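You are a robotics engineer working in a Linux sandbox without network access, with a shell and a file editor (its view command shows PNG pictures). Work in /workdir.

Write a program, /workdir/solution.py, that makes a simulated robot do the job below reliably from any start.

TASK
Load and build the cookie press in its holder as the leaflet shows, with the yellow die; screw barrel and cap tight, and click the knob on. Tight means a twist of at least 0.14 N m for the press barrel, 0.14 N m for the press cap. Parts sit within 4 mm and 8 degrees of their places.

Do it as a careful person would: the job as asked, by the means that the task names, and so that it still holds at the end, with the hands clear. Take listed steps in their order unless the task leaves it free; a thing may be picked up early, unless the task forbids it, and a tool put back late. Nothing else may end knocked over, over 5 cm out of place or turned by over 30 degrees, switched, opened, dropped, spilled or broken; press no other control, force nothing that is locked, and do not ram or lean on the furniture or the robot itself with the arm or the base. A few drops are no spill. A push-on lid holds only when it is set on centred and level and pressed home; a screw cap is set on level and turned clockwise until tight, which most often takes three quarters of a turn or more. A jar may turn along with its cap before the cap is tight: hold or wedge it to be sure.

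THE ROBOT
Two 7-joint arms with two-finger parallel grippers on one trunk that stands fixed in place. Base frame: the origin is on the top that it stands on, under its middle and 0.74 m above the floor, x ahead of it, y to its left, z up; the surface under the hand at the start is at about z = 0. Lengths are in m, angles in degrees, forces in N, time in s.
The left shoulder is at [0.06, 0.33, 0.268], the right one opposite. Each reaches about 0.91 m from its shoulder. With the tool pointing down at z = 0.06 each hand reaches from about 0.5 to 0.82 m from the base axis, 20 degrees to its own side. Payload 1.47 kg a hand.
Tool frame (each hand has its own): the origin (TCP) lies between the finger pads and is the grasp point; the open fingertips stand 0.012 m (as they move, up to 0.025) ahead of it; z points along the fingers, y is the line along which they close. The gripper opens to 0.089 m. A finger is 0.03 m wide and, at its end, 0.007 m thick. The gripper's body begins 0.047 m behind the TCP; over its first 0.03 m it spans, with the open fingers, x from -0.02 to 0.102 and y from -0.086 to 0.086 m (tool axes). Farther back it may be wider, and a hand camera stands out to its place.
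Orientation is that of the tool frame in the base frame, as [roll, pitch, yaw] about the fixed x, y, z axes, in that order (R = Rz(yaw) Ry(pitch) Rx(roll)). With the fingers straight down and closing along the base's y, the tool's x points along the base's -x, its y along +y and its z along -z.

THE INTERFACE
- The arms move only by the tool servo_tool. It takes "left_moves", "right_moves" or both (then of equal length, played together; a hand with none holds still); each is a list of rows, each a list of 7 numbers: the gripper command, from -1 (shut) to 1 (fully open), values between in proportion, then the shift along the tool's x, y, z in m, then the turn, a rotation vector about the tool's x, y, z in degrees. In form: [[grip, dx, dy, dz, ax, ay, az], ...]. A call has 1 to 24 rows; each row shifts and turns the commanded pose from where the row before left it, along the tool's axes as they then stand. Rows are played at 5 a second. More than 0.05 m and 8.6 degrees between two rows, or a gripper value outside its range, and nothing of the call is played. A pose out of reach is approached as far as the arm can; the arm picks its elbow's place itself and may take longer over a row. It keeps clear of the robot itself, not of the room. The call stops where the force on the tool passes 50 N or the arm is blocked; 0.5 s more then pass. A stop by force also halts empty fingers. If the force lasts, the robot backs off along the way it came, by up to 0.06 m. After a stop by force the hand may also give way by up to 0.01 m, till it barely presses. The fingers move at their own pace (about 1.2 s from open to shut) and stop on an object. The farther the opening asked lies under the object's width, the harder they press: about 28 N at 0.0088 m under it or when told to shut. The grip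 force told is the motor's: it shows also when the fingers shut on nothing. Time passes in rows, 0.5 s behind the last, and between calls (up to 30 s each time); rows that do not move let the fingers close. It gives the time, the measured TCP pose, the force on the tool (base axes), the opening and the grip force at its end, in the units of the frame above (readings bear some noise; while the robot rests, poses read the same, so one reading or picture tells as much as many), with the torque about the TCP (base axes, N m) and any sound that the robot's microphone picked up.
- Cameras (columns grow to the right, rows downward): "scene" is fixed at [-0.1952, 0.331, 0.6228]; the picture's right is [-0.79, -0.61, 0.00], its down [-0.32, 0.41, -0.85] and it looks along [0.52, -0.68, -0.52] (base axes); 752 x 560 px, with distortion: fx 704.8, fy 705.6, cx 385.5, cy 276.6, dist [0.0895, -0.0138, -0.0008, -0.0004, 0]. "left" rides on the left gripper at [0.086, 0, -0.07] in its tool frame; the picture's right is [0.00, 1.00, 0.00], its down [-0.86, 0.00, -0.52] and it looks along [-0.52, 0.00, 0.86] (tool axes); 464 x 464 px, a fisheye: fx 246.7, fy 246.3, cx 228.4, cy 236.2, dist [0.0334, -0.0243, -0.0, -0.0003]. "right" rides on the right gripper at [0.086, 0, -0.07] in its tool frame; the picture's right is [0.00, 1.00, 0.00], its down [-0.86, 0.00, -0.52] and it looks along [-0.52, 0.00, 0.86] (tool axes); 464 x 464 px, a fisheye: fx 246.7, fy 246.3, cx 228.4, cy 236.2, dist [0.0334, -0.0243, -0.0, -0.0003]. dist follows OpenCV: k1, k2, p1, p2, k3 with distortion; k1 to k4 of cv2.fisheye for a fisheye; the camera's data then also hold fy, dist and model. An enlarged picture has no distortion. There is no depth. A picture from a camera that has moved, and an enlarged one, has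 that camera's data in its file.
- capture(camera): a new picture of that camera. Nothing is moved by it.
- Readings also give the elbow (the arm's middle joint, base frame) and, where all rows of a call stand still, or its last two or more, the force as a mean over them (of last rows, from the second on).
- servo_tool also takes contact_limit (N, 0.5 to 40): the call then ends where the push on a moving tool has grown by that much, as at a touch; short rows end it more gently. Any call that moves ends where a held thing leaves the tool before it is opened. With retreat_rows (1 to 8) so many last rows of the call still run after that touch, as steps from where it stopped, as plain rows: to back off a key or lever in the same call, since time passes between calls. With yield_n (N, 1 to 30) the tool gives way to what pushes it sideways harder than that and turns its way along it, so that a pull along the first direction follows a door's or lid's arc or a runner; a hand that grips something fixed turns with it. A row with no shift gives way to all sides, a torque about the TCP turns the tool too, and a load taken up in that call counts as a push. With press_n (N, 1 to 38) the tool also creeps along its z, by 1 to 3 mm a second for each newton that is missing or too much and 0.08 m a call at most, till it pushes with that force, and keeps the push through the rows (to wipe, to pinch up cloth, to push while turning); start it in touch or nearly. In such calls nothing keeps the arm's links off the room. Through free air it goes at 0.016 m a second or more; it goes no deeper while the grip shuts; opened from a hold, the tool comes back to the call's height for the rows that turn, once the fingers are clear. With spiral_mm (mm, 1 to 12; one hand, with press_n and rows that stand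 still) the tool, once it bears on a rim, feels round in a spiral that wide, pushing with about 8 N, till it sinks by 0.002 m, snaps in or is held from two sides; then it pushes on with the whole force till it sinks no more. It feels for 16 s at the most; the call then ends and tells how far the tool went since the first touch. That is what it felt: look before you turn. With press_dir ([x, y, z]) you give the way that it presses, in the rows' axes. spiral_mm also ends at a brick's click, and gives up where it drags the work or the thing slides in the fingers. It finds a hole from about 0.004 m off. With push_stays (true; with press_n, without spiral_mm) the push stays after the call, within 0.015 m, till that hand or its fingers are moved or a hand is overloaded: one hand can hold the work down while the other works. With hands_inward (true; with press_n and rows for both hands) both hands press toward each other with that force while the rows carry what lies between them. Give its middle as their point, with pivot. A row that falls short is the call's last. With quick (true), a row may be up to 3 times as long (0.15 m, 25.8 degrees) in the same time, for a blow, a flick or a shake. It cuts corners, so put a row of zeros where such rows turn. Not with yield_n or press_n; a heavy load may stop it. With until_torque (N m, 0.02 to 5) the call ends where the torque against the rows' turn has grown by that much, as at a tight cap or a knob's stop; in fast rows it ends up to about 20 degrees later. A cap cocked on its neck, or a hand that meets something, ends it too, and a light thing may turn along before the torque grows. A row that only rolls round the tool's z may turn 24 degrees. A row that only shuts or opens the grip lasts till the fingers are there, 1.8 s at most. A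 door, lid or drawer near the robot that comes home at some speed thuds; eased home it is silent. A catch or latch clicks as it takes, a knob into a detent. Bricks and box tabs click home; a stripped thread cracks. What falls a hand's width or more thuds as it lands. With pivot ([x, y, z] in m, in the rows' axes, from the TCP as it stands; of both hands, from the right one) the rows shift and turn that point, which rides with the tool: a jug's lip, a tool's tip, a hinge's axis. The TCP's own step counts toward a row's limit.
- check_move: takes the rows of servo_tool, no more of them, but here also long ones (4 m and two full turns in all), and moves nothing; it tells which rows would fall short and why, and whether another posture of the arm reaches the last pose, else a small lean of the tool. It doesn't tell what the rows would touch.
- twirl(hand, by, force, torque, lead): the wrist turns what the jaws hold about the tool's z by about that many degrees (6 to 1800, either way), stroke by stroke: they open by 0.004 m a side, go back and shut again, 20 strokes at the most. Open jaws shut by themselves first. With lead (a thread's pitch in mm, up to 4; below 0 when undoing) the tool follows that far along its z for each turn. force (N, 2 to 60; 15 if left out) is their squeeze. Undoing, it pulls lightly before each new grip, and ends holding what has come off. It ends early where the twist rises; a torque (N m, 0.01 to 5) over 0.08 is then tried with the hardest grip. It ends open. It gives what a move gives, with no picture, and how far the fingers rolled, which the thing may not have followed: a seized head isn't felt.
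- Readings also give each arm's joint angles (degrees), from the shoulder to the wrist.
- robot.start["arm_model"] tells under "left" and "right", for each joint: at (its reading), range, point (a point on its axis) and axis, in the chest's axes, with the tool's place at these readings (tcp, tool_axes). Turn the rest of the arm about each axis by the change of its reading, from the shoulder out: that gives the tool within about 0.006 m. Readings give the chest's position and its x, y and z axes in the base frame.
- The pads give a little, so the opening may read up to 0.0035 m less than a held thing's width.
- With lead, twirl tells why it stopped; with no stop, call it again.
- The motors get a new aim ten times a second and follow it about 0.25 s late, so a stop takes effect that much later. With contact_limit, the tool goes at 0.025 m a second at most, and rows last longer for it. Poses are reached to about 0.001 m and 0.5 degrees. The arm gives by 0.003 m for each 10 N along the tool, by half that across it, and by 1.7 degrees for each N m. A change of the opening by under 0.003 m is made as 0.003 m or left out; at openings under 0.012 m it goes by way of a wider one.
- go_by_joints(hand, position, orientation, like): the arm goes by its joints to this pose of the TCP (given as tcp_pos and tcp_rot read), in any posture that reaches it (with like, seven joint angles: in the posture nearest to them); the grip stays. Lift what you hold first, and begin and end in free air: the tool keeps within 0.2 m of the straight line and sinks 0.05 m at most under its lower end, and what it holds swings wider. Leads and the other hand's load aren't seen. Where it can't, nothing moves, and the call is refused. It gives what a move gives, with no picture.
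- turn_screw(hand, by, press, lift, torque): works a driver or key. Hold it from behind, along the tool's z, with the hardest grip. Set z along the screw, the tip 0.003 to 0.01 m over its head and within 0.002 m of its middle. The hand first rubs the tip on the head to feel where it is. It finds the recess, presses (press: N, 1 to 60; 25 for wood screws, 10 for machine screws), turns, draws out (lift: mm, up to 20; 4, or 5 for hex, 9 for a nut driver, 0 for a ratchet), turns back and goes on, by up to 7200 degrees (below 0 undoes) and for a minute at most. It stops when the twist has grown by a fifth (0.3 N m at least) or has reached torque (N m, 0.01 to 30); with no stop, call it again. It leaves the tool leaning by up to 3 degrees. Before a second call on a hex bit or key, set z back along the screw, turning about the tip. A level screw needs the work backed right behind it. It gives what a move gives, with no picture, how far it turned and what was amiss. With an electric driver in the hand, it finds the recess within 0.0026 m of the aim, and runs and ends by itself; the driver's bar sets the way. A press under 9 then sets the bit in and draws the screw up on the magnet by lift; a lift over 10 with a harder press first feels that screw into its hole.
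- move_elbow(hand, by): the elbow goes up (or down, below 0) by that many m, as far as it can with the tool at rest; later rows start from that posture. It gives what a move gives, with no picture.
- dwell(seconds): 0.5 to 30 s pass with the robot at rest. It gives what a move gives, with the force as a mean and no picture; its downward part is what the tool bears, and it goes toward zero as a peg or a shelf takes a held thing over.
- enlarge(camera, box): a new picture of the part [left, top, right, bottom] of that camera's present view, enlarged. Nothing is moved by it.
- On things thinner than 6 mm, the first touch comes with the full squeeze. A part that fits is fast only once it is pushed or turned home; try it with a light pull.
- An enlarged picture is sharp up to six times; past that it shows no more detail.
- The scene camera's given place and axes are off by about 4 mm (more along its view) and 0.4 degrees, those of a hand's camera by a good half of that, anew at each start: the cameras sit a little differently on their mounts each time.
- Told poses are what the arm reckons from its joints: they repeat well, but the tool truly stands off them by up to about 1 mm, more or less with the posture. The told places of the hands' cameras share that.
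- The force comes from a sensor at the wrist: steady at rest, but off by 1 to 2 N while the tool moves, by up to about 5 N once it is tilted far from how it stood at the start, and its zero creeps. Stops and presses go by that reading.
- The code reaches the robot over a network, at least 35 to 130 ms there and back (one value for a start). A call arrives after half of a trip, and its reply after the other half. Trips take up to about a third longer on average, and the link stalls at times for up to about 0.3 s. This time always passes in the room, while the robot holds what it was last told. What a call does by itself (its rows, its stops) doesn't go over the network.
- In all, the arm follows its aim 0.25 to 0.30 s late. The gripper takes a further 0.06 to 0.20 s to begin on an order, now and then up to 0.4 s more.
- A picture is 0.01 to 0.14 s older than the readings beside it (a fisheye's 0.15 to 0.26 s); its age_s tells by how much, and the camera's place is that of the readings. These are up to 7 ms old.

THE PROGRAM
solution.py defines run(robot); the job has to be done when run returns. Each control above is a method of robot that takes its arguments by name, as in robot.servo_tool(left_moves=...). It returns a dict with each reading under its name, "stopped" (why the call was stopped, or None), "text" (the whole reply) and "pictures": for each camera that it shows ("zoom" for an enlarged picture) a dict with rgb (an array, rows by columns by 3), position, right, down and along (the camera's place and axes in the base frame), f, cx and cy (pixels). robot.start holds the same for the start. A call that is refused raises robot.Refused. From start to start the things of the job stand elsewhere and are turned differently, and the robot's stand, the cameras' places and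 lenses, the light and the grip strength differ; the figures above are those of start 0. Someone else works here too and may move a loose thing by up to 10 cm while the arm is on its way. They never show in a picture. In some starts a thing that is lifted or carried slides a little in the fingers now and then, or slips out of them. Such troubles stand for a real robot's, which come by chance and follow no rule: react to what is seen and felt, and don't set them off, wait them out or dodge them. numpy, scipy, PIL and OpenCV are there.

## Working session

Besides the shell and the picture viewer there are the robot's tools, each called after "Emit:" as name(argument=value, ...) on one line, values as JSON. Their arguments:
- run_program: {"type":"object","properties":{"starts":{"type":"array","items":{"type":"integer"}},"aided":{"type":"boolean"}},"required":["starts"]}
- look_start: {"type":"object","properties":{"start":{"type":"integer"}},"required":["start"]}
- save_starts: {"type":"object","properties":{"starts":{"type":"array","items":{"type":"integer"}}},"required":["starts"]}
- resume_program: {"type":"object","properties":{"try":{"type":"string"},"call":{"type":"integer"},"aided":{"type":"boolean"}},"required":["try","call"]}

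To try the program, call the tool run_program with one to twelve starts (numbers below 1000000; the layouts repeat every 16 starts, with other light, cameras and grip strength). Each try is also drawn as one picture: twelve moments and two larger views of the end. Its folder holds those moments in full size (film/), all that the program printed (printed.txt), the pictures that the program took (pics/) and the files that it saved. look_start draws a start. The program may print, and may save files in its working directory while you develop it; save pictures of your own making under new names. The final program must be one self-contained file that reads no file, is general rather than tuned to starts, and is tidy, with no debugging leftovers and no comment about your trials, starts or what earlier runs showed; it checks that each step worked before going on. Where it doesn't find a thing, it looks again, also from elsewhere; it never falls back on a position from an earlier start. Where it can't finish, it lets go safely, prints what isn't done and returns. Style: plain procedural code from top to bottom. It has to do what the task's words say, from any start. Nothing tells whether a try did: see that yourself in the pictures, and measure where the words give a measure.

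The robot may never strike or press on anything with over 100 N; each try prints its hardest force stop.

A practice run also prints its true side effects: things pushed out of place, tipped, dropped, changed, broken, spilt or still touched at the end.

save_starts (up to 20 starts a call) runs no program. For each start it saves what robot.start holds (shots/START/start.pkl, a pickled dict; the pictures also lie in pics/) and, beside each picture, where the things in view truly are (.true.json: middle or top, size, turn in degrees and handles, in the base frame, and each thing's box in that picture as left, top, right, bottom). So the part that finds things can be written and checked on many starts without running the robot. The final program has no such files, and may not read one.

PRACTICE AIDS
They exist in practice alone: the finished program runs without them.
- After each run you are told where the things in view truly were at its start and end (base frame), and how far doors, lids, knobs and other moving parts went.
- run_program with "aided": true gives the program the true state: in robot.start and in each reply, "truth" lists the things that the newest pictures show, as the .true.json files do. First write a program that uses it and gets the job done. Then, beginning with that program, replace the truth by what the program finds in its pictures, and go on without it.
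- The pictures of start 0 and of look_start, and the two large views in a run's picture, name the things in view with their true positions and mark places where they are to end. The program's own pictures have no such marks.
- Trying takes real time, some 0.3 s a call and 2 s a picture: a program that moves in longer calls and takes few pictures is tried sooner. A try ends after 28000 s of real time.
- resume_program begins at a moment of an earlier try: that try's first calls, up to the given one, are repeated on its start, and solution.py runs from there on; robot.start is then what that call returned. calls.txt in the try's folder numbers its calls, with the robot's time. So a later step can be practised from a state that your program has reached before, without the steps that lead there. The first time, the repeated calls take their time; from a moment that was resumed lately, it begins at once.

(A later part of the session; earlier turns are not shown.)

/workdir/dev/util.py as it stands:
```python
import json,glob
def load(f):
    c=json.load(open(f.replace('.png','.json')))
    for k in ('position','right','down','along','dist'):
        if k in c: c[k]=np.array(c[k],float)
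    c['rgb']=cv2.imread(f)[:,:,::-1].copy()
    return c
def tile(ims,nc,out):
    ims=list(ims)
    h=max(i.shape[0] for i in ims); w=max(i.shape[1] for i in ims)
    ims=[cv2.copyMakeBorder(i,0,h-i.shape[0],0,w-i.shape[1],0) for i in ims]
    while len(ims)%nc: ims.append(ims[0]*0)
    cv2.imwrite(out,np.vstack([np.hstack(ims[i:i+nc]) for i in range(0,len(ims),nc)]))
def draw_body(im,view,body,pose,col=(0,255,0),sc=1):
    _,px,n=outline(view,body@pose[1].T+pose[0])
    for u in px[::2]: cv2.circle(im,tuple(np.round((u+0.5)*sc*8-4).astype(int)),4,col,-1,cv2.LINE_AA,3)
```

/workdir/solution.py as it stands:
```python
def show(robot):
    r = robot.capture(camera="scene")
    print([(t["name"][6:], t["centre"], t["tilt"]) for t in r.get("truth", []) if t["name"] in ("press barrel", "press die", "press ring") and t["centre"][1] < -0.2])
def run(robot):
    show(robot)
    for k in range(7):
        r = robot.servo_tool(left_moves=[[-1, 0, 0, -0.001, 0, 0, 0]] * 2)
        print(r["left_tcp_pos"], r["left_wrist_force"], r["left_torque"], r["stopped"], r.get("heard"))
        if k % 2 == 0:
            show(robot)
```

```bash
cd /workdir; cat src/g_plan.py src/h_hold.py
```

```text
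# ---------------------------------------------------------------- what stands on the table

# The parts in the leaflet's order. For each: its width in the jaws, the opening to ask for, the stretch of
# its axis that the pads may cover, and how high up on it the fingertips are when it is taken for fitting.
GRIP = {"ring": (0.054, 0.0, (0.003, 0.021), 0.0115), "die": (0.0408, 0.0, (0.001, 0.007), 0.003),
        "barrel": (0.0452, 0.0, (0.034, 0.054), 0.055), "cocoa": (0.034, 0.030, (0.003, 0.025), 0.017),
        "vanilla": (0.034, 0.030, (0.003, 0.025), 0.017), "piston": (0.010, 0.0, (0.035, 0.06), 0.05),
        "cap": (0.054, 0.0, (0.002, 0.015), 0.002), "knob": (0.0315, 0.0, (0.010, 0.020), 0.005)}
# The height of each part's underside in the finished press.
SEAT = {"ring": 0.012, "die": 0.016, "barrel": 0.025, "cocoa": 0.024, "vanilla": 0.052, "piston": 0.080,
        "cap": 0.103, "knob": 0.141}
HOVER = 0.105
JAW_PLAY = 0.016


def part_balls(name, pose):
    """A part as balls along its axis."""
    balls = []
    for points in pieces(name):
        radius, low, high = np.linalg.norm(points[:, :2], axis=1).max(), points[:, 2].min(), points[:, 2].max()
        count = int((high - low) / 0.02) + 1
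        step = (high - low) / count
        balls += [(*(pose[0] + pose[1][:, 2] * z), np.hypot(radius, step / 2)) for z in low + step * (np.arange(count) + 0.5)]
    return np.array(balls)


def part_posts(name, pose):
    """A part as upright cylinders (x, y, radius, height)."""
    if abs(pose[1][2, 2]) > 0.9:
        return [(*pose[0][:2], np.linalg.norm(points[:, :2], axis=1).max(), (points @ pose[1][2]).max() + pose[0][2])
                for points in pieces(name)]
    return [(x, y, radius, z + radius) for x, y, z, radius in part_balls(name, pose)]


def seated(name, hand="right"):
    """A part's pose in the finished press, as a hand reckons it."""
    x, y, yaw = S["holder"][hand]
    return np.array([x, y, SEAT[name]]), turn(UP, yaw + 30)


def press_posts():
    """The holder and what has been built in it."""
    x, y, yaw = S["holder"]["right"]
    plate = [(*([x, y] + turn(UP, yaw)[:2, :2] @ [a, b]), 0.03, 0.014) for a in (-0.02, 0.02) for b in (-0.03, 0.03)]
    return plate + [(x, y, 0.04, 0.021)] + [post for name in S["built"] for post in part_posts(name, seated(name))]


def loose_posts(without=None):
    return S["clutter"] + [post for name, pose in S["things"].items() if name != without for post in part_posts(name, pose)]


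def all_posts(without=None):
    return (press_posts() if S["holder"] else []) + loose_posts(without)


def find_clutter(views):
    """Covers with posts whatever else stands on the worktop."""
    known = gap_to_posts(GRID.reshape(-1, 1, 3), np.zeros(1), all_posts()).reshape(GRID.shape[:2]) < 0.012
    other = ndimage.binary_opening((votes(views, "table") + votes(views, "dark") < 0.4) & ~known, iterations=2)
    depth = ndimage.distance_transform_edt(ndimage.binary_fill_holes(other)) * CELL
    posts = []
    while depth.max() > 0.005:
        cell = np.unravel_index(np.argmax(depth), depth.shape)
        posts.append((*GRID[cell][:2], depth[cell] + 0.003, 0.032))
        depth[np.linalg.norm(GRID - GRID[cell], axis=2) < depth[cell] + 0.005] = 0
    return posts


# ---------------------------------------------------------------- planning

def resting_arm(hand):
    """The other arm as it will stand while this hand works."""
    return S["helper"] if S["helper"] is not None else robot_balls(OTHER[hand], PARKED[OTHER[hand]])


def ways_down(hand, p, R, width, posts, rises=(0, 0.05, HOVER), swivels=SWIVELS):
    """The ways to tool poses from straight above, best first: [(merit, index of the pose, posture on top)]."""
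    p = np.broadcast_to(p, (len(R), 3))
    index, q = postures(hand, p + rises[0] * UP, R, swivels)
    room = np.full(len(q), 0.012)
    for rise in rises:
        if not len(q):
            return []
        q, sound = inverse(hand, p[index] + rise * UP, R[index], q)
        balls = hand_balls(FULL_OPENING if rise == HOVER else width)
        room = np.minimum(room, clearance(hand, q, balls, posts, resting_arm(hand)))
        sound &= room > 0
        index, q, room = index[sound], q[sound], room[sound]
    merit = room - 4e-5 * np.abs(q[:, 2]) - 4e-6 * np.abs(q - posture(hand)).sum(1)
    return [(merit[k], index[k], q[k]) for k in np.argsort(-merit)]


def heading(vector):
    return np.degrees(np.arctan2(vector[1], vector[0]))


def is_upright(pose):
    return pose[1][2, 2] > 0.9


def grasp_yaws(name, pose):
    """The tool's yaws at which the jaws close squarely on a part."""
    if abs(pose[1][2, 2]) < 0.9:
        return heading(pose[1][:, 2]) + np.array([0.0, 180.0])
    return heading(pose[1][:, 0]) + np.arange(0.0, 360, 60 if name == "ring" else 15)


def grasp_point(name, pose, R, tilt, lowest):
    """How deep the pads can cover a part, and the TCP's place for it. The fingertips keep above the height
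    lowest, also when the part is set down again after a tilt about the jaws' line."""
    width, _, stretch, _ = GRIP[name]
    tip, middle = tip_reach(width), np.mean(stretch)
    axis = (np.linspace(*stretch, 7)[:, None] - middle) * (R.T @ pose[1][:, 2])
    shifts = np.stack(np.meshgrid(np.arange(-0.012, 0.0125, 0.002), [0.0], np.arange(-0.03, -0.005, 0.0005)), -1).reshape(-1, 3)
    on_pad = axis - shifts[:, None]
    depth = np.minimum(0.015 - np.abs(on_pad[..., 0]), tip - on_pad[..., 2])
    cover = np.clip(depth, 0, 0.005).mean(1) - 0.01 * np.linalg.norm(shifts - [0, 0, 0.01 - tip], axis=1)
    for swing in (np.eye(3), turn(-R[:, 1], tilt)):
        origin, axes = on_table(name, pose[0], swing @ pose[1])
        up = (swing @ R)[2]
        cover[origin[2] + middle * axes[2, 2] + shifts @ up + tip * up[2] - 0.015 * abs(up[0]) < lowest] = -1
    return cover.max(), pose[0] + middle * pose[1][:, 2] + R @ shifts[np.argmax(cover)]


def plan_grasps(name, pose, grasps, hands, jaw_play=JAW_PLAY):
    """The ways to take a part by grasps (merit, p, R, tilt to come), best first."""
    plans = []
    width = GRIP[name][0] + jaw_play
    for hand in hands if grasps else ():
        merits, p, R, tilts = (np.array(column) for column in zip(*grasps))
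        for merit, k, q in ways_down(hand, p, R, width, all_posts(without=name)):
            plans.append({"merit": merit + merits[k] + 0.003 * (hand == S["active"]), "hand": hand, "q": q,
                          "width": width, "tilt": tilts[k], "hold": (R[k].T @ (pose[0] - p[k]), R[k].T @ pose[1])})
    return sorted(plans, key=lambda plan: -plan["merit"])


def plan_fitting_grasps(name, pose, hands):
    """The ways to take an upright part from straight above, as it is held for fitting."""
    p = pose[0] + (GRIP[name][3] + tip_reach(GRIP[name][0])) * UP
    grasps = [(0.0, p, tool_axes(yaw), 0.0) for yaw in grasp_yaws(name, pose)]
    return plan_grasps(name, pose, grasps, hands) if is_upright(pose) else []


def plan_moving_grasps(name, pose, righting, lowest, jaw_play):
    """The ways to take a part so as to set it down elsewhere; when righting, a quarter turn nearer to upright."""
    grasps = []
    for yaw in grasp_yaws(name, pose):
        slant = np.degrees(np.arctan2(pose[1][:, 2] @ turn(UP, yaw)[:, 0], pose[1][2, 2]))
        either_way = name in ("cocoa", "vanilla") or abs(slant) > 135
        for tilt in (0.0,) if not righting else (90.0, -90.0) if either_way else (-slant,):
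            for lean in np.arange(-60.0, 61, 7.5 if righting else 15):
                R = tool_axes(yaw, lean)
                cover, p = grasp_point(name, pose, R, tilt, lowest)
                if abs(lean + tilt) <= 61 and cover > 0.0007:
                    grasps.append((2 * cover - 2e-4 * max(abs(lean), abs(lean + tilt)), p, R, tilt))
    return plan_grasps(name, pose, grasps, HANDS, jaw_play)


def free_spots(name):
    """Places with room round them, well away from the walls and the arms' feet, best first."""
    cells = GRID[::5, ::5][S["worktop"][::5, ::5]]
    points = cells[:, None]
    room = np.minimum(gap_to_posts(points, np.zeros(1), all_posts(without=name)), gap_to_room(points, np.zeros(1)) - 0.04)
    for foot in [S["arm"][hand]["foot"] for hand in HANDS] + [np.zeros(3)]:
        room = np.minimum(room, np.linalg.norm(cells - foot, axis=1) - 0.13)
    away = np.linalg.norm(cells[:, :2] - S["holder"]["right"][:2], axis=1)
    merit = np.where((room > 0.04) & (cells[:, 0] > 0.12), np.minimum(room, 0.07) - 0.05 * away, -1)
    spots = []
    while merit.max() > -1 and len(spots) < 14:
        spots.append(cells[np.argmax(merit)])
        merit[np.linalg.norm(cells - spots[-1], axis=1) < 0.045] = -1
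    return spots


def settled(name, R):
    """The attitude in which a part that was set down with these axes comes to rest."""
    if abs(R[2, 2]) < 0.9:
        return turn(UP, heading(R[:, 2]) + 90) @ turn([1, 0, 0], LYING_TILT.get(name, 90.0))
    upright = R[2, 2] > 0 or name in ("cocoa", "vanilla")
    return turn(UP, heading(R[:, 0])) @ turn([1, 0, 0], 0.0 if upright else 180.0)


def plan_set_down(hand, name, hold, lean, suits):
    """A way to set a held part on a free spot with the tool at this lean: upright in a pose that suits,
    or else so that it can be righted from there."""
    R = np.array([tool_axes(yaw, lean) for yaw in np.arange(0.0, 360, 20)])
    for spot in free_spots(name):
        p = np.array([on_table(name, spot, axes @ hold[1])[0] for axes in R]) - R @ hold[0]
        ways = {k: q for _, k, q in reversed(ways_down(hand, p, R, GRIP[name][0] + JAW_PLAY, all_posts(without=name)))}
        for k in sorted(ways, key=lambda k: np.abs(ways[k] - posture(hand)) @ [1, 1, 1, 1, 1, 1, 0.4]):
            pose = on_table(name, spot, settled(name, R[k] @ hold[1]))
            if suits(pose) if is_upright(pose) else plan_moving_grasps(name, pose, True, 0.002, JAW_PLAY + 0.004):
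                return {"q": ways[k], "p": p[k], "R": R[k], "pose": pose}
            if is_upright(pose):
                break
    return None


def lean_of(R):
    return np.degrees(np.arctan2(-R[2, 0], -R[2, 2]))


def plan_staging(name, suits):
    """A grasp and a set-down that bring a part nearer to standing upright in a pose that suits.

    Where there is no room to right it, it is only moved, at need with the jaws barely open and not so far down.
    """
    pose = S["things"][name]
    manners = [(True, 0.002, JAW_PLAY), (False, 0.002, JAW_PLAY), (False, 0.002, 0.007), (False, 0.017, 0.007)]
    for manner in manners[1:] if is_upright(pose) else manners:
        tried = set()
        for plan in plan_moving_grasps(name, pose, *manner):
            lean = lean_of(pose[1] @ plan["hold"][1].T) + plan["tilt"]
            if (plan["hand"], round(lean)) not in tried:
                tried.add((plan["hand"], round(lean)))
                if plan_set_down(plan["hand"], name, plan["hold"], lean, suits):
                    return dict(plan, lean=lean)
    return None


# ---------------------------------------------------------------- looking round

# Where each hand takes its pictures of the table from, and at which yaws.
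LOOKOUTS = {"right": ((0.30, -0.28, 0.32), (150, 90, 0, -90)), "left": ((0.27, -0.02, 0.32), (-170, -90, 0, 90))}


def go(hand, q):
    """Takes an arm, with what it holds, to a posture."""
    balls = hand_balls(opening(hand))
    if S["held"] and hand == S["active"]:
        balls = np.r_[balls, part_balls(*S["held"])]
    return travel(hand, q, balls, all_posts())


def park(hand):
    return np.abs(posture(hand) - PARKED[hand]).max() < 10 or go(hand, PARKED[hand])


def engage(hand):
    """Makes this hand the one that works, with the other out of its way."""
    S["active"] = hand
    return S["helper"] is not None or park(OTHER[hand])


def visit(hand, p, R, swivels=SWIVELS):
    """Takes the open hand to the best of some poses."""
    ways = ways_down(hand, p, R, FULL_OPENING, all_posts(), rises=(0,), swivels=swivels)
    return bool(ways) and go(hand, ways[0][2])


def picture_table(stray):
    """Pictures of the table by both hands, from places up to stray away from the usual ones."""
    views = []
    for hand in (S["active"], OTHER[S["active"]]):
        place, yaws = LOOKOUTS[hand]
        if engage(hand):
            set_grip(hand, FULL_OPENING)
            for yaw in yaws:
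                p = place + stray * S["random"].uniform(-1, 1, 3) * [1, 1, 0]
                if any(visit(hand, p, tool_axes(yaw + aside)[None]) for aside in (0.0, -25.0, 25.0)):
                    views.append(wide_view(hand))
    return views


def read_table(views):
    """Notes where the loose parts and the other things stand."""
    press = np.concatenate([np.zeros((0, 4))] + [part_balls(name, seated(name)) for name in S["built"]])
    for view in views:
        keep_to_worktop(mark_colours(view))
        view["clear"] *= unhidden(view, press)
    S["things"] = find_things([name for name in GRIP if name not in S["built"]], views)
    S["clutter"] = []
    S["clutter"] = find_clutter(views)
    debug('things', ' '.join('%s %.0f %.0f %.0f;' % (n, *(middle_of(n, p)[:2] * 1000), p[1][2, 2]) for n, p in S['things'].items()))  # DEBUG


def locate(name):
    """Makes sure that a part's place is known, looking again from other places if it isn't."""
    for stray in (0.0, 0.05, 0.08):
        if name not in S["things"]:
            print("Looking for the", name)
            read_table(picture_table(stray))
    return name in S["things"]


def calibrate(hand, holder):
    """Measures the holder's place and the camera's mounting error together, from four sides."""
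    p = np.r_[holder[:2], 0.125]
    R = np.array([tool_axes(yaw) for yaw in np.arange(0.0, 360, 15)])
    choices = {swivel: ways_down(hand, p, R, FULL_OPENING, all_posts(), (-0.07, 0.12, 0), [swivel]) for swivel in SWIVELS}
    swivel = max(SWIVELS, key=lambda s: len(choices[s]) - abs(s) / 10)
    ways = sorted((q for _, _, q in choices[swivel]), key=lambda q: q[6])
    if not (ways and engage(hand)):
        return False
    views = []
    for k in np.linspace(0, len(ways) - 1, 8).astype(int)[1::2]:
        if go(hand, ways[k]):
            views.append(close_view(hand, p * [1, 1, 0.1], 0.08))
    fit = np.r_[holder, S["offset"][hand]]
    for _ in range(2):
        fit = fit_holder([corrected(view, fit[3:]) for view in views if view], fit[:3], fit[3:])
        if fit is None:
            return False
    S["holder"][hand], S["offset"][hand], S["swivel"][hand] = fit[:3], fit[3:], swivel
    return True


def survey(stray):
    """Finds the room, the holder and the parts, and calibrates both hands."""
    S["headroom"] = 0.27
    views = picture_table(stray)
    if {view["hand"] for view in views} != set(HANDS):
        return False
    S["table"] = {hand: table_colour([view for view in views if view["hand"] == hand]) for hand in HANDS}
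    find_room([mark_colours(view) for view in views])
    S["things"] = find_things(list(BODY), [keep_to_worktop(view) for view in views])
    if "holder" not in S["things"]:
        return False
    p, R = S["things"].pop("holder")
    S["holder"] = dict.fromkeys(HANDS, np.r_[p[:2], heading(R[:, 0])])
    S["worktop"] &= np.any(np.abs((GRID - p) @ R[:, :2]) > [0.043, 0.053], axis=2)
    S["headroom"] = 0.095
    if not all(calibrate(hand, S["holder"][hand]) for hand in (S["active"], OTHER[S["active"]])):
        return False
    views = [corrected(view, S["offset"][view["hand"]]) for view in views]
    read_table([{key: value for key, value in view.items() if key != "cells"} for view in views])
    return True


# ---------------------------------------------------------------- taking and setting down

def tone_of(name, view):
    """A picture in which a part stands out as higher than what is round it."""
    return -log_colour(view).mean(2) if name == "knob" else warmth(view)


def look_closely(hand, name, pose, margin):
    return close_view(hand, middle_of(name, pose), np.linalg.norm(np.ptp(BODY[name], axis=0)) / 2 + margin)


def inspect(hand, name, expected):
    """A part's exact pose on the table, from a close look at where it should be; None if it isn't there."""
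    view = look_closely(hand, name, expected, 0.04 if name == "piston" else 0.02)
    if view is None:
        return None
    keep_to_worktop(mark_colours(view))
    tone = tone_of(name, view)
    fits = []
    for attitudes in ([expected[1]], resting_attitudes(name)):
        tries = [match([view], name, on_table(name, middle_of(name, expected), R)) for R in attitudes]
        for score, pose in sorted(tries, key=lambda t: -t[0])[:3]:
            turns = [UP] if name == "ring" or abs(pose[1][2, 2]) < 0.9 else []
            pose, support = fit_outline(view, tone, BODY[name], pose, np.eye(3)[:2], turns)
            fits.append((support * (score > 0.25), pose))
            debug('inspect', name, 'score %.2f support %.2f' % (score, support), np.round(middle_of(name, pose) * 1000, 1), 'up %.1f' % pose[1][2, 2])  # DEBUG
        support, pose = max(fits, key=lambda fit: fit[0])
        if support > 0.75:
            break
    draw(view, name, pose, 'inspect')  # DEBUG
    if name == "barrel" and pose[1][:, 2] @ expected[1][:, 2] < 0:
        pose = turned_over(name, pose)
    return pose if support > 0.4 else None


def holds(hand, name):
    """Whether the jaws are shut on something as wide as this part."""
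    return -0.004 < opening(hand) - GRIP[name][0] < 0.008 and S["now"][hand + "_finger_force"] > 0.8


def tool_for(pose, hold):
    """The tool's pose that gives a part, held in this way, this pose."""
    R = pose[1] @ hold[1].T
    return pose[0] - R @ hold[0], R


def held_pose(hand):
    p, R = tool_pose(hand)
    return p + R @ S["held"][1][0], R @ S["held"][1][1]


def rise(hand, height):
    return move(hand, tool_pose(hand)[0] + height * UP)


def let_go(hand, width, height=HOVER):
    S["held"] = None
    set_grip(hand, width)
    rise(hand, height)


def still_holds(hand):
    """Whether the part is still in the jaws; if it isn't, they open and it counts as lost."""
    if S["held"] and not holds(hand, S["held"][0]):
        print("The", S["held"][0], "has slipped out")
        S["held"] = None
        S["grip"][hand] = 0.0
    return S["held"] is not None


def pick(name, plan):
    """Takes a part off the table. If that fails, the part's place is corrected or forgotten."""
    hand = plan["hand"]
    debug('pick', name, hand, 'lean %.0f' % lean_of(S["things"][name][1] @ plan["hold"][1].T), np.round(plan["q"]))  # DEBUG
    if not (engage(hand) and go(hand, plan["q"])):
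        return False
    set_grip(hand, FULL_OPENING)
    expected = S["things"].pop(name)
    pose = inspect(hand, name, expected)
    if pose is None:
        return False
    if name != "ring" and abs(pose[1][2, 2]) > 0.9 and pose[1][:, 2] @ expected[1][:, 2] > 0.9:
        pose = pose[0], expected[1]
    swing = Rotation.from_matrix(pose[1] @ expected[1].T).magnitude()
    if np.linalg.norm(middle_of(name, pose) - middle_of(name, expected)) > 0.008 or swing > 0.2:
        S["things"][name] = pose
        return False
    p, R = tool_for(pose, plan["hold"])
    set_grip(hand, plan["width"])
    align(hand, p + HOVER * UP, R)
    if not move(hand, p, R, pace=0.005, contact_limit=4):
        align(hand, p, R)
        set_grip(hand, GRIP[name][1])
        state(hand, 'gripped')  # DEBUG
        if holds(hand, name):
            S["held"] = name, plan["hold"]
            move(hand, p + HOVER * UP, R)
            return still_holds(hand)
        set_grip(hand, plan["width"])
    state(hand, 'missed')  # DEBUG
    print("Missed the", name)
    move(hand, p + HOVER * UP, R)
    return False


def check_hold(hand):
    """Looks how the held part sits in the jaws; returns how far it has slid and turned in them."""
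    name, hold = S["held"]
    p, R = tool_pose(hand)
    expected = held_pose(hand)
    view = look_closely(hand, name, expected, 0.015)
    pose, support = fit_outline(view, tone_of(name, view), BODY[name], expected, [UP], [R[:, 1]])
    slid = R.T @ (middle_of(name, pose) - middle_of(name, expected))
    turned = Rotation.from_matrix(pose[1] @ expected[1].T).as_rotvec(degrees=True) @ R[:, 1]
    debug('hold', name, 'slid', np.round(slid * 1000, 2), 'turned %.1f support %.2f' % (turned, support))  # DEBUG
    draw(view, name, pose, 'hold')  # DEBUG
    return slid, turned


def set_down(hand, lean, suits):
    """Sets the held part on a free spot, with the tool at this lean."""
    name, hold = S["held"]
    plan = plan_set_down(hand, name, hold, lean, suits)
    if plan is None or not go(hand, plan["q"]) or not still_holds(hand):
        return False
    check_hold(hand)
    move(hand, plan["p"] + 0.025 * UP, plan["R"])
    move(hand, plan["p"] - 0.008 * UP, plan["R"], pace=0.002, contact_limit=2)
    state(hand, 'set down %.1f' % ((tool_pose(hand)[0] - plan["p"])[2] * 1000))  # DEBUG
    if still_holds(hand):
        S["things"][name] = plan["pose"]
    let_go(hand, GRIP[name][0] + JAW_PLAY)
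    return True


def stage(name, suits):
    """Moves a part toward a pose that suits; where it is boxed in, its nearest neighbour is moved instead."""
    middle = middle_of(name, S["things"][name])
    for part in sorted(S["things"], key=lambda n: np.linalg.norm(middle_of(n, S["things"][n]) - middle))[:2]:
        wanted = suits if part == name else lambda pose: True
        plan = plan_staging(part, wanted)
        if plan:
            if pick(part, plan):
                set_down(plan["hand"], plan["lean"], wanted)
            return
    S["things"].pop(name)


def make_ready(name, suits):
    """Brings a part to stand in a pose that suits."""
    for _ in range(8):
        if S["held"] or not locate(name):
            return False
        if suits(S["things"][name]):
            return True
        stage(name, suits)
    return False
```

```bash
cd /workdir; cat src/i_build.py src/z_debug.py dev/build.sh dev/show.sh
```

```text
# ---------------------------------------------------------------- building the press

# For each part, the height of the edge that it has to pass, and how far down its underside is carried.
WAY_IN = {"ring": (0.021, 0.012), "die": (0.034, 0.0315), "barrel": (0.034, 0.031), "cocoa": (0.113, 0.098),
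          "vanilla": (0.113, 0.098), "piston": (0.113, 0.080), "cap": (0.150, 0.112), "knob": (0.168, 0.160)}
# For each part, a circle (radius, height) on its top that shows from above once it is in place.
IN_VIEW = {"ring": (0.0245, 0.034), "die": (0.015, 0.024), "cocoa": (0.01, 0.052), "vanilla": (0.01, 0.080),
           "piston": (0.014, 0.0895), "cap": (0.02, 0.119), "knob": (0.012, 0.165)}
# For each rigid part, the opening at which the fingertips come down on its top, and that top's height.
TOP = {"ring": (0.044, 0.034), "die": (0.0, 0.024), "barrel": (0.038, 0.113), "cap": (0.03, 0.119)}
FEEL_ROUND = [np.zeros(3)] + [r * R[:, 0] for r in (0.0015, 0.003) for R in turn(UP, np.arange(0.0, 360, 60) + r * 2e4)]
TIGHT = 0.3
TRIES = 4
LIFT = 0.018


def grip_height(name):
    """How far the TCP is above the underside of a part that is held for fitting."""
    return GRIP[name][3] + tip_reach(GRIP[name][0])


def clearing_height(name):
    return max(WAY_IN[name][0] + 0.05, HOVER)


def free_stroke(hand, name, q):
    """How far the hand can turn clockwise at the height for screwing, from the posture on top."""
    p, R, _ = forward(hand, q)
    p[0, 2] = SEAT[name] + grip_height(name)
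    q, balls = q[None], hand_balls(GRIP[name][0] + JAW_PLAY)
    for stroke in range(0, 201, 20):
        q, sound = inverse(hand, p, turn(UP, -float(stroke)) @ R, q)
        wrapped = stroke and abs(q[0, 6] - roll) > 90
        if wrapped or not sound[0] or clearance(hand, q, balls, loose_posts(), resting_arm(hand))[0] < 0:
            return stroke - 20
        roll = q[0, 6]
    return 200


def plan_station(hand, name):
    """The posture above the press from which a part goes in, with plain table behind it for the camera."""
    p, axes = seated(name, hand)
    R = np.array([tool_axes(yaw) for yaw in grasp_yaws(name, (p, axes))])
    low, top = WAY_IN[name][1], clearing_height(name)
    p[2] = low + grip_height(name)
    plans = []
    for swivels in ([S["swivel"][hand]], SWIVELS):
        for merit, k, q in ways_down(hand, p, R, GRIP[name][0] + JAW_PLAY, loose_posts(name), (0, top - low), swivels):
            eye = p + (top - low) * UP + R[k] @ S["lens"][hand]["eye"]
            middle = middle_of(name, (np.r_[p[:2], top], axes))
            behind = (eye + (middle - eye) * eye[2] / (eye[2] - middle[2]))[None, None]
            plain = min(gap_to_posts(behind, np.zeros(1), all_posts(name) + feet())[0], gap_to_room(behind, np.zeros(1))[0])
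            stroke = free_stroke(hand, name, q) if name in ("barrel", "cap") else 200
            if stroke >= 60:
                plans.append((merit + 0.15 * min(plain, 0.08) + 5e-5 * stroke, q, R[k], stroke))
        if plans:
            return max(plans, key=lambda plan: plan[0])[1:]
    return None


def feet():
    return [(*foot[:2], 0.07, 0.3) for foot in [S["arm"][hand]["foot"] for hand in HANDS] + [np.zeros(3)]]


def underside(hand):
    return held_pose(hand)[0][2]


def lower_in(hand, centre, R):
    """Lowers the held part into the press; where it catches on an edge, it is tried a little aside."""
    name, hold = S["held"]
    edge, low = WAY_IN[name]
    bears = name not in ("cocoa", "vanilla")
    for aside in FEEL_ROUND:
        p = np.r_[centre[:2], 0] + aside - R @ hold[0]
        if underside(hand) < edge:
            rise(hand, edge + 0.004 - underside(hand))
        if underside(hand) > edge + 0.03:
            move(hand, p + (edge + 0.025) * UP, R)
        align(hand, p + max(edge + 0.004, underside(hand)) * UP, R)
        move(hand, p + (low - 0.005 * bears) * UP, R, pace=0.002, contact_limit=3)
        state(hand, 'lowered %s to %.1f' % (name, underside(hand) * 1000))  # DEBUG
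        if not still_holds(hand):
            return False
        if underside(hand) < low + 0.002:
            return True
    return False


def twist(hand):
    return S["now"][hand + "_torque"][2]


def screw(hand, name, R, stroke):
    """Screws the held part down stroke by stroke; tells whether it ends tight."""
    width, axis = GRIP[name][0] + 0.01, seated(name, hand)[0][:2]
    for _ in range(1500 // stroke + 2):
        set_grip(hand, width)
        back = (heading(R[:, 0]) - heading(tool_pose(hand)[1][:, 0]) + 90) % 360 - 90
        play(hand, [[0, 0, 0, 0, 0, -back / 10]] * 10 if back > 8 else [])
        align(hand, np.r_[axis, tool_pose(hand)[0][2]], R)
        zero = twist(hand)
        set_grip(hand, 0.0)
        stopped = play(hand, [[0, 0, 0, 0, 0, 10]] * (stroke // 10 - 2), press_n=4, until_torque=0.14)
        state(hand, 'stroke %.1f' % (underside(hand) * 1000))  # DEBUG
        for _ in range(10 if stopped or twist(hand) - zero > 0.12 else 0):
            if twist(hand) - zero > TIGHT:
                break
            play(hand, [[0, 0, 0, 0, 0, 2]])
            state(hand, '  step')  # DEBUG
        if twist(hand) - zero > 0.8 * TIGHT:
            return True
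    return False


def sits_low(hand, name):
    """Feels with the fingertips whether a part's top is at its right height."""
    width, height = TOP[name]
    p = np.r_[S["holder"][hand][:2], height + tip_reach(width)]
    set_grip(hand, width)
    move(hand, p + 0.016 * UP)
    move(hand, p - 0.004 * UP, pace=0.0015, contact_limit=2)
    error = tool_pose(hand)[0][2] - p[2]
    state(hand, 'felt %s %.1f' % (name, error * 1000))  # DEBUG
    move(hand, p + 0.05 * UP)
    return abs(error) < 0.002


def is_in_place(hand, name):
    """Looks down into the press for the part's colour where its top should be."""
    centre = seated(name, hand)[0] * [1, 1, 0]
    R = np.array([tool_axes(yaw) for yaw in np.arange(0.0, 360, 20)])
    set_grip(hand, FULL_OPENING)
    if not visit(hand, centre + (clearing_height(name) + 0.03) * UP - R @ S["lens"][hand]["eye"] * [1, 1, 0], R):
        return False
    view = mark_colours(close_view(hand, centre + IN_VIEW[name][1] * UP, 0.045))
    pixels = project(view, centre + solid([IN_VIEW[name]]))[None]
    share = sample(view["grey" if name == "piston" else COLOUR[name]], pixels).mean()
    debug('in place', name, '%.2f' % share)  # DEBUG
    draw(view, name, seated(name, hand), 'place')  # DEBUG
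    return share > 0.6


def fitting_plans(name, pose):
    return plan_fitting_grasps(name, pose, [hand for hand in HANDS if plan_station(hand, name)])


def put_back(hand):
    """Sets down again a part that couldn't be fitted."""
    if still_holds(hand):
        name = S["held"][0]
        rise(hand, max(0.0, clearing_height(name) - underside(hand)))
        set_down(hand, 0.0, lambda pose: True)


def fit(name):
    """One try at fetching a part and fitting it."""
    if not make_ready(name, lambda pose: fitting_plans(name, pose)):
        return False
    plan = fitting_plans(name, S["things"][name])[0]
    hand = plan["hand"]
    q, R, stroke = plan_station(hand, name)
    if not pick(name, plan):
        return False
    debug('station', np.round(q), stroke)  # DEBUG
    if not (go(hand, q) and still_holds(hand)):
        put_back(hand)
        return False
    check_hold(hand)
    if not lower_in(hand, seated(name, hand)[0], R):
        put_back(hand)
        return False
    if name == "barrel" and underside(hand) < WAY_IN[name][1] - 0.003:
        print("The barrel's thread doesn't take; turning it end for end")
        S["held"] = name, turned_over(name, S["held"][1])
        put_back(hand)
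        return False
    done = name not in ("barrel", "cap") or screw(hand, name, R, stroke)
    let_go(hand, GRIP[name][0] + JAW_PLAY, clearing_height(name) - WAY_IN[name][1])
    S["built"].append(name)
    if not (done and (name not in TOP or sits_low(hand, name)) and (name == "barrel" or is_in_place(hand, name))):
        S["built"].pop()
    return name in S["built"]


# ---------------------------------------------------------------- the knob

# The knob needs a harder push than the dough under the piston can bear. So one hand lifts the rod,
# the other, the helper, holds it from the side, and the first then presses the knob on.
ROD_TOP = 0.150
HELPER_HEIGHT = 0.139
HELPER_STANDOFF = 0.07


def rod_pinch(hand):
    """The TCP's place for pinching the top of the rod."""
    return np.r_[S["holder"][hand][:2], ROD_TOP - 0.009 + tip_reach(0.01)]


def away_from_rod(balls):
    """An arm's balls without those of the fingers at the rod, which the other hand has to come close to."""
    return balls[np.linalg.norm(balls[:, :3] - np.r_[S["holder"]["right"][:2], ROD_TOP], axis=1) > 0.06]


def plan_handover(hand):
    """Poses in which this hand holds the rod from above and the other one from the side, best first."""
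    helper, plans = OTHER[hand], []
    R = np.array([tool_axes(yaw, -89.0) for yaw in np.arange(0.0, 360, 15)])
    p = np.r_[S["holder"][helper][:2], HELPER_HEIGHT] - 0.01 * R[:, :, 2]
    index, q = postures(helper, p, R)
    start, sound = inverse(helper, (p - HELPER_STANDOFF * R[:, :, 2])[index], R[index], q)
    for k, holding, standing in zip(index[sound], q[sound], start[sound]):
        S["helper"] = away_from_rod(robot_balls(helper, holding, 0.03))
        axes = tool_axes(heading(R[k, :, 2]))
        for merit, _, above in ways_down(hand, rod_pinch(hand) + LIFT * UP, axes[None], 0.03, loose_posts("knob"), (0, 0.06))[:1]:
            builder = away_from_rod(robot_balls(hand, inverse(hand, rod_pinch(hand) + LIFT * UP, axes[None], above[None])[0][0], 0.01))
            room = clearance(helper, [holding, standing], hand_balls(0.03), loose_posts(), builder).min()
            if room > 0:
                plans.append({"merit": merit + min(room, 0.012) - 4e-5 * abs(holding[2]), "hand": hand, "q": above, "R": axes,
                              "helper": S["helper"], "standing": standing, "grip": (p[k], R[k])})
    S["helper"] = None
    return sorted(plans, key=lambda plan: -plan["merit"])


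def knob_grasps(plan, pose):
    """The ways to take the knob while the helper holds the rod."""
    helper, S["helper"] = S["helper"], plan["helper"]
    plans = plan_fitting_grasps("knob", pose, [plan["hand"]])
    S["helper"] = helper
    return plans


def hand_rod_over(plan):
    """Lifts the piston off the dough and leaves its rod in the helper's jaws, with the top end free."""
    hand, helper = plan["hand"], OTHER[plan["hand"]]
    if not engage(hand):
        return False
    set_grip(hand, 0.03)
    set_grip(helper, 0.03)
    S["helper"] = plan["helper"]
    if not (go(hand, plan["q"]) and go(helper, plan["standing"])):
        return False
    align(hand, rod_pinch(hand) + 0.03 * UP, plan["R"])
    if move(hand, rod_pinch(hand), plan["R"], pace=0.002, contact_limit=3):
        return False
    set_grip(hand, 0.0)
    state(hand, 'rod pinched')  # DEBUG
    if not holds(hand, "piston") or move(hand, rod_pinch(hand) + LIFT * UP, plan["R"], pace=0.003, contact_limit=5):
        return False
    state(hand, 'rod lifted')  # DEBUG
    p, R = plan["grip"]
    align(helper, p - 0.05 * R[:, 2], R)
    snap(helper, np.r_[S["holder"][helper][:2], 0.145])  # DEBUG
    if move(helper, p, R, pace=0.004, contact_limit=4):
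        state(helper, 'helper stopped')  # DEBUG
        return False
    align(helper, p, R)
    state(helper, 'helper in')  # DEBUG
    set_grip(helper, 0.0)
    state(helper, 'helper shut')  # DEBUG
    if not holds(helper, "piston"):
        return False
    set_grip(hand, 0.03)
    rise(hand, 0.06)
    state(helper, 'helper alone')  # DEBUG
    snap(hand, np.r_[S["holder"][hand][:2], 0.16])  # DEBUG
    return holds(helper, "piston")


def press_knob(plan):
    """Fetches the knob and presses it onto the held rod till it clicks."""
    hand = plan["hand"]
    grasps = knob_grasps(plan, S["things"]["knob"])
    if not (grasps and pick("knob", grasps[0]) and go(hand, plan["q"]) and still_holds(hand)):
        return False
    check_hold(hand)
    if not lower_in(hand, seated("knob", hand)[0], plan["R"]):
        return False
    for force in (14, 18, 22, 26):
        play(hand, np.zeros((8, 6)), press_n=force)
        state(hand, 'press %.1f' % (underside(hand) * 1000))  # DEBUG
        state(OTHER[hand], '   helper')  # DEBUG
        if "snap" in str(S["now"].get("heard")):
            return True
    return False


def withdraw_helper(plan):
    helper = OTHER[plan["hand"]]
    p, R = plan["grip"]
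    set_grip(helper, 0.03)
    if np.linalg.norm(tool_pose(helper)[0] - p) < HELPER_STANDOFF:
        move(helper, p - HELPER_STANDOFF * R[:, 2], R)


def fit_knob():
    """One try at clicking the knob on."""
    plans = sorted(plan_handover("right")[:6] + plan_handover("left")[:6], key=lambda plan: -plan["merit"])
    if not (plans and make_ready("knob", lambda pose: any(knob_grasps(plan, pose) for plan in plans))):
        return False
    plan = next(plan for plan in plans if knob_grasps(plan, S["things"]["knob"]))
    hand = plan["hand"]
    debug('handover', hand, np.round(plan["q"]), np.round(plan["standing"]), plan["merit"])  # DEBUG
    clicked = hand_rod_over(plan) and press_knob(plan)
    if clicked:
        rise(hand, 0.004)
        withdraw_helper(plan)
        move(hand, tool_pose(hand)[0] - (LIFT + 0.004) * UP, pace=0.0015, contact_limit=2)
        state(hand, 'knob down %.1f' % (underside(hand) * 1000))  # DEBUG
        let_go(hand, GRIP["knob"][0] + JAW_PLAY, 0.08)
        S["built"].append("knob")
    else:
        if S["held"]:
            rise(hand, 0.04)
        withdraw_helper(plan)
        if not S["held"]:
            let_go(hand, 0.03, 0.04)
    S["helper"] = None
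    engage(hand)
    put_back(hand)
    if clicked and not is_in_place(hand, "knob"):
        S["built"].pop()
    return "knob" in S["built"]


# ---------------------------------------------------------------- the job

def run(robot):
    S.clear()
    S.update(robot=robot, now=robot.start, grip=dict.fromkeys(HANDS, 1.0), random=np.random.default_rng(0),
             offset=dict.fromkeys(HANDS, np.zeros(6)), swivel={}, active="right", helper=None, held=None,
             holder={}, things={}, clutter=[], built=[], leaflets=[])
    S["arm"] = {hand: learn_arm(hand) for hand in HANDS}
    S["lens"] = {hand: learn_lens(hand) for hand in HANDS}
    # Until the wall has been seen, the right arm goes no farther toward it than it stands now.
    balls = other_arm("left")
    S["walls"] = [np.array([[0, 1, 0, (balls[:, 1] - balls[:, 3]).min() - 0.02]])]
    try:
        if any(survey(stray) for stray in (0.0, 0.05, 0.08)):
            for name in GRIP:
                if not any(fit_knob() if name == "knob" else fit(name) for _ in range(TRIES)):
                    break
    except robot.Refused as refusal:
        print("Refused:", refusal)
    put_back(S["active"])
    for hand in (S["active"], OTHER[S["active"]]):
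        park(hand)
    missing = [name for name in GRIP if name not in S["built"]]
    print("Not fitted: " + ", ".join(missing) if missing else "The press is built.")


import pickle
RESUME = None
np.set_printoptions(precision=4, suppress=True, linewidth=200)
NAMES = {'cocoa': 'cocoa dough', 'vanilla': 'vanilla dough'}


_print = print


def debug(*a):
    with open('log.txt', 'a') as f:
        _print('[%d]' % S.get('calls', 0), *a, file=f)


def print(*a):
    debug('PRINT', *a)
    _print(*a)


def state(h, tag=''):
    r = S['now']
    debug(tag, h[0], r[h + '_tcp_pos'], 'yaw', r[h + '_tcp_rot'][2], 'F', r[h + '_wrist_force'], 'Tz', r[h + '_torque'][2], 'w', r[h + '_width'], r[h + '_finger_force'], (r['stopped'] or '')[:40], r.get('heard') or '')


def true_of(name, near):
    things = [t for t in S.get('truth') or [] if t['name'] == NAMES.get(name, 'press ' + name)]
    return min(things, key=lambda t: np.linalg.norm(np.array(t['centre']) - near)) if things else None


def draw(view, name, pose, tag):
    im = view['rgb'][:, :, ::-1].copy()
    im[view['clear'] == 0] = im[view['clear'] == 0] * 0.8 + np.array([0, 40, 0])
    _, px, _ = outline(view, BODY[name] @ pose[1].T + pose[0])
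    for u in px[::2]:
        cv2.circle(im, tuple(np.round(u * 8).astype(int)), 8, (0, 255, 0), -1, cv2.LINE_AA, 3)
    cv2.imwrite('d%03d_%s_%s.jpg' % (S.get('calls', 0), tag, name), im)
    t = true_of(name, middle_of(name, pose))
    if t:
        extra = ''
        if tag == 'hold':
            extra = 'true slide %s' % np.round(tool_pose(view['hand'])[1].T @ (t['centre'] - middle_of(name, held_pose(view['hand']))) * 1000, 1)
        debug('   truth', tag, name, 'error', np.round((middle_of(name, pose) - t['centre']) * 1000, 1), 'tilt', t['tilt'], 'yaw', t['yaw'], extra)
    pickle.dump({'view': {k: v for k, v in view.items() if k in ('eye', 'axes', 'f', 'fy', 'cx', 'cy', 'model', 'dist', 'hand')}, 'clear': view['clear'] > 0.5, 'name': name, 'pose': pose, 'truth': t,
                 'tool': tool_pose(view['hand']), 'opening': opening(view['hand']), 'held': S['held'], 'table': S['table'], 'rgb': view['rgb']}, open('d%03d_%s_%s.pkl' % (S.get('calls', 0), tag, name), 'wb'))


def snap(hand, point):
    view = close_view(hand, point, 0.04)
    if view is not None:
        draw(view, 'cap', seated('cap', hand), 'snap')


_call, _fit, _fit_knob, _survey, _learn_arm, _learn_lens = call, fit, fit_knob, survey, learn_arm, learn_lens


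def call(control, **arguments):
    S['calls'] = S.get('calls', 0) + 1
    reply = _call(control, **arguments)
    if reply.get('truth'):
        S['truth'] = reply['truth']
    if reply.get('heard') and 'snap' not in str(reply.get('heard')):
        debug('HEARD', reply['heard'])
    if reply.get('stopped') and 'as much as was asked' not in reply['stopped']:
        debug('STOPPED', control, reply['stopped'][:200])
    return reply


def checkpoint(name):
    keep = {k: v for k, v in S.items() if k not in ('robot', 'ranked')}
    keep['now'] = {k: v for k, v in S['now'].items() if k != 'pictures'}
    pickle.dump(keep, open('s%03d_%s.pkl' % (S['calls'], name), 'wb'))
    debug('====', name, S["now"]["time_s"])


def fit(name):
    if name in S['built']:
        return True
    checkpoint(name)
    return _fit(name)


def fit_knob():
    checkpoint('knob')
    return _fit_knob()


def saved():
    return pickle.load(open('/workdir/runs/' + RESUME, 'rb'))


def learn_arm(hand):
    if RESUME:
        S['now'] = saved()['now']
    return saved()['arm'][hand] if RESUME else _learn_arm(hand)


def learn_lens(hand):
    return saved()['lens'][hand] if RESUME else _learn_lens(hand)


def survey(stray):
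    if RESUME:
        S.update(saved())
        return True
    return _survey(stray)
#!/bin/bash
# usage: dev/build.sh [run/state.pkl]
cd /workdir; cat src/*.py > solution.py
if [ -n "$1" ]; then sed -i "s#^RESUME = None#RESUME = '$1'#" solution.py; fi
python3 -m py_compile solution.py && rm -rf __pycache__
#!/bin/bash
# usage: dev/show.sh run [from to]
grep -v "inspect .* score\|  step \| station \|holder fit\|in place\|truth place\|torque grew" /workdir/runs/$1/log.txt | awk -v a=${2:-0} -v b=${3:-99999} '{n=substr($1,2)+0; if(n>=a && n<=b) print}' | sed 's/stopped in row \([0-9]*\) ([a-z]* hand): the *f*o*r*c*e*/STOP\1/' | cut -c1-${W:-140}
```

```bash
cd /workdir; cat dev/t7.py | head -50; for n in ring die barrel cocoa piston cap knob; do echo $n $(grep -h "lowered $n" runs/02[01]_*/log.txt | awk '{print $5}' | tr '\n' ' '); done; grep -h "press \|felt" runs/021_start[0146]/log.txt | awk '{print $2,$3,$4}' | tr '\n' ';'
```

```text
import pickle,sys,glob,time
exec(open('/workdir/dev/util.py').read())
np.set_printoptions(precision=1,suppress=True,linewidth=170)
rng=np.random.default_rng(0)
mode=sys.argv[1]; names=sys.argv[2].split(',') if len(sys.argv)>2 else list(BODY)
ims=[]; 
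for name in names:
  rows=[]
  for f in sorted(glob.glob(f'/workdir/runs/0[12][0-9]_*/d*_{mode}_{name}.pkl')):
    d=pickle.load(open(f,'rb')); t=d.get('truth')
    if not t: continue
    v=dict(d['view'],rgb=d['rgb'],clear=d['clear'].astype(np.float32)); c=np.array(t['centre'])
    t0=time.time()
    if mode=='inspect':
        if np.linalg.norm(middle_of(name,d['pose'])-c)>0.015: continue
        R=d['pose'][1]; turns=[UP] if name=='ring' or abs(R[2,2])<0.9 else []
        if turns: R=turn(UP,rng.uniform(-7,7))@R
        pose,sup=fit_outline(v,pieces(name),on_table(name,c+rng.uniform(-0.005,0.005,3),R),np.eye(3)[:2],turns)
        err=(middle_of(name,pose)-c)[:2]*1000; ang=Rotation.from_matrix(pose[1]@d['pose'][1].T).as_rotvec(degrees=True)[2]
        row=np.r_[err,ang,sup*100]; bad=np.linalg.norm(err)>1.7 or sup<0.6
    else:
        p,R=d['tool']; ex=(p+R@d['held'][1][0],R@d['held'][1][1])
        pose,sup=fit_outline(v,pieces(name),ex,[R[:,0],R[:,2]],[R[:,1]])
        sl=R.T@(middle_of(name,pose)-middle_of(name,ex))*1000; ts=R.T@(c-middle_of(name,ex))*1000
        ang=Rotation.from_matrix(pose[1]@ex[1].T).as_rotvec(degrees=True)@R[:,1]
        row=np.r_[sl[0]-ts[0],sl[2]-ts[2],ang,sup*100]; bad=np.hypot(*row[:2])>2.5 or abs(ang)>3 or sup<0.5
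    rows.append(row)
    if bad:
        print('  ',f[14:],row,t['tilt'],'' if mode=='inspect' else ts)
        im=v['rgb'][:,:,::-1].copy(); im[v['clear']==0]=im[v['clear']==0]*0.8+np.array([0,40,0])
        for u in outline(v,[b@pose[1].T+pose[0] for b in pieces(name)])[1]: cv2.circle(im,tuple(np.round(u*8).astype(int)),8,(0,255,0),-1,cv2.LINE_AA,3)
        im=cv2.resize(im,(390,390)); cv2.putText(im,f[18:30],(3,14),0,0.5,(255,0,255),1); ims.append(im)
  if rows: rows=np.array(rows); print(name,len(rows),'mean',rows.mean(0),'std',rows.std(0),'min sup',rows[:,3].min().round(),'t %.2f'%(time.time()-t0))
if ims: tile(ims[:12],4,'/workdir/v/a.png')
ring 10.7 21.5 21.0 20.8 21.6 21.3 21.4 21.3 18.7 20.6 21.3 21.2 21.5 21.5 12.0 15.4 17.9 17.0 16.5 11.5 12.4 16.6 23.4 20.4 20.5 16.5 21.7 22.0 24.2 22.7 21.6 22.6 23.0 23.0 21.1 21.0 21.0 20.9 20.7 20.7 20.6 21.1 20.9 20.8 19.4 18.9 20.9 19.7 26.5 38.2 16.4 18.8 20.0 20.7 17.4 12.8
die 32.2 31.5 31.3 31.8 31.4
barrel 31.6 30.6 25.7 27.1 31.3 26.4 31.0
cocoa 98.3 97.7 97.9 97.6
piston 78.9 78.6 79.3 79.8
cap 106.6 109.1 108.2 108.8
knob 158.5 164.7 164.0 157.3 158.8 160.3
felt ring 0.8;felt die 0.7;felt barrel -0.1;felt cap 0.2;press 154.5 r;press 154.1 r;press 151.1 r;PRINT The press;felt ring 0.3;felt die 0.0;felt barrel -1.0;felt cap -0.6;press 155.1 r;press 154.6 r;press 147.6 r;PRINT The press;felt ring 0.8;felt die 0.5;felt barrel -0.1;felt cap 0.2;press 154.6 r;press 152.6 r;PRINT The press;felt ring 0.3;felt die -0.2;felt barrel 0.0;felt cap 0.2;press 156.6 r;press 155.0 r;PRINT The press;
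```

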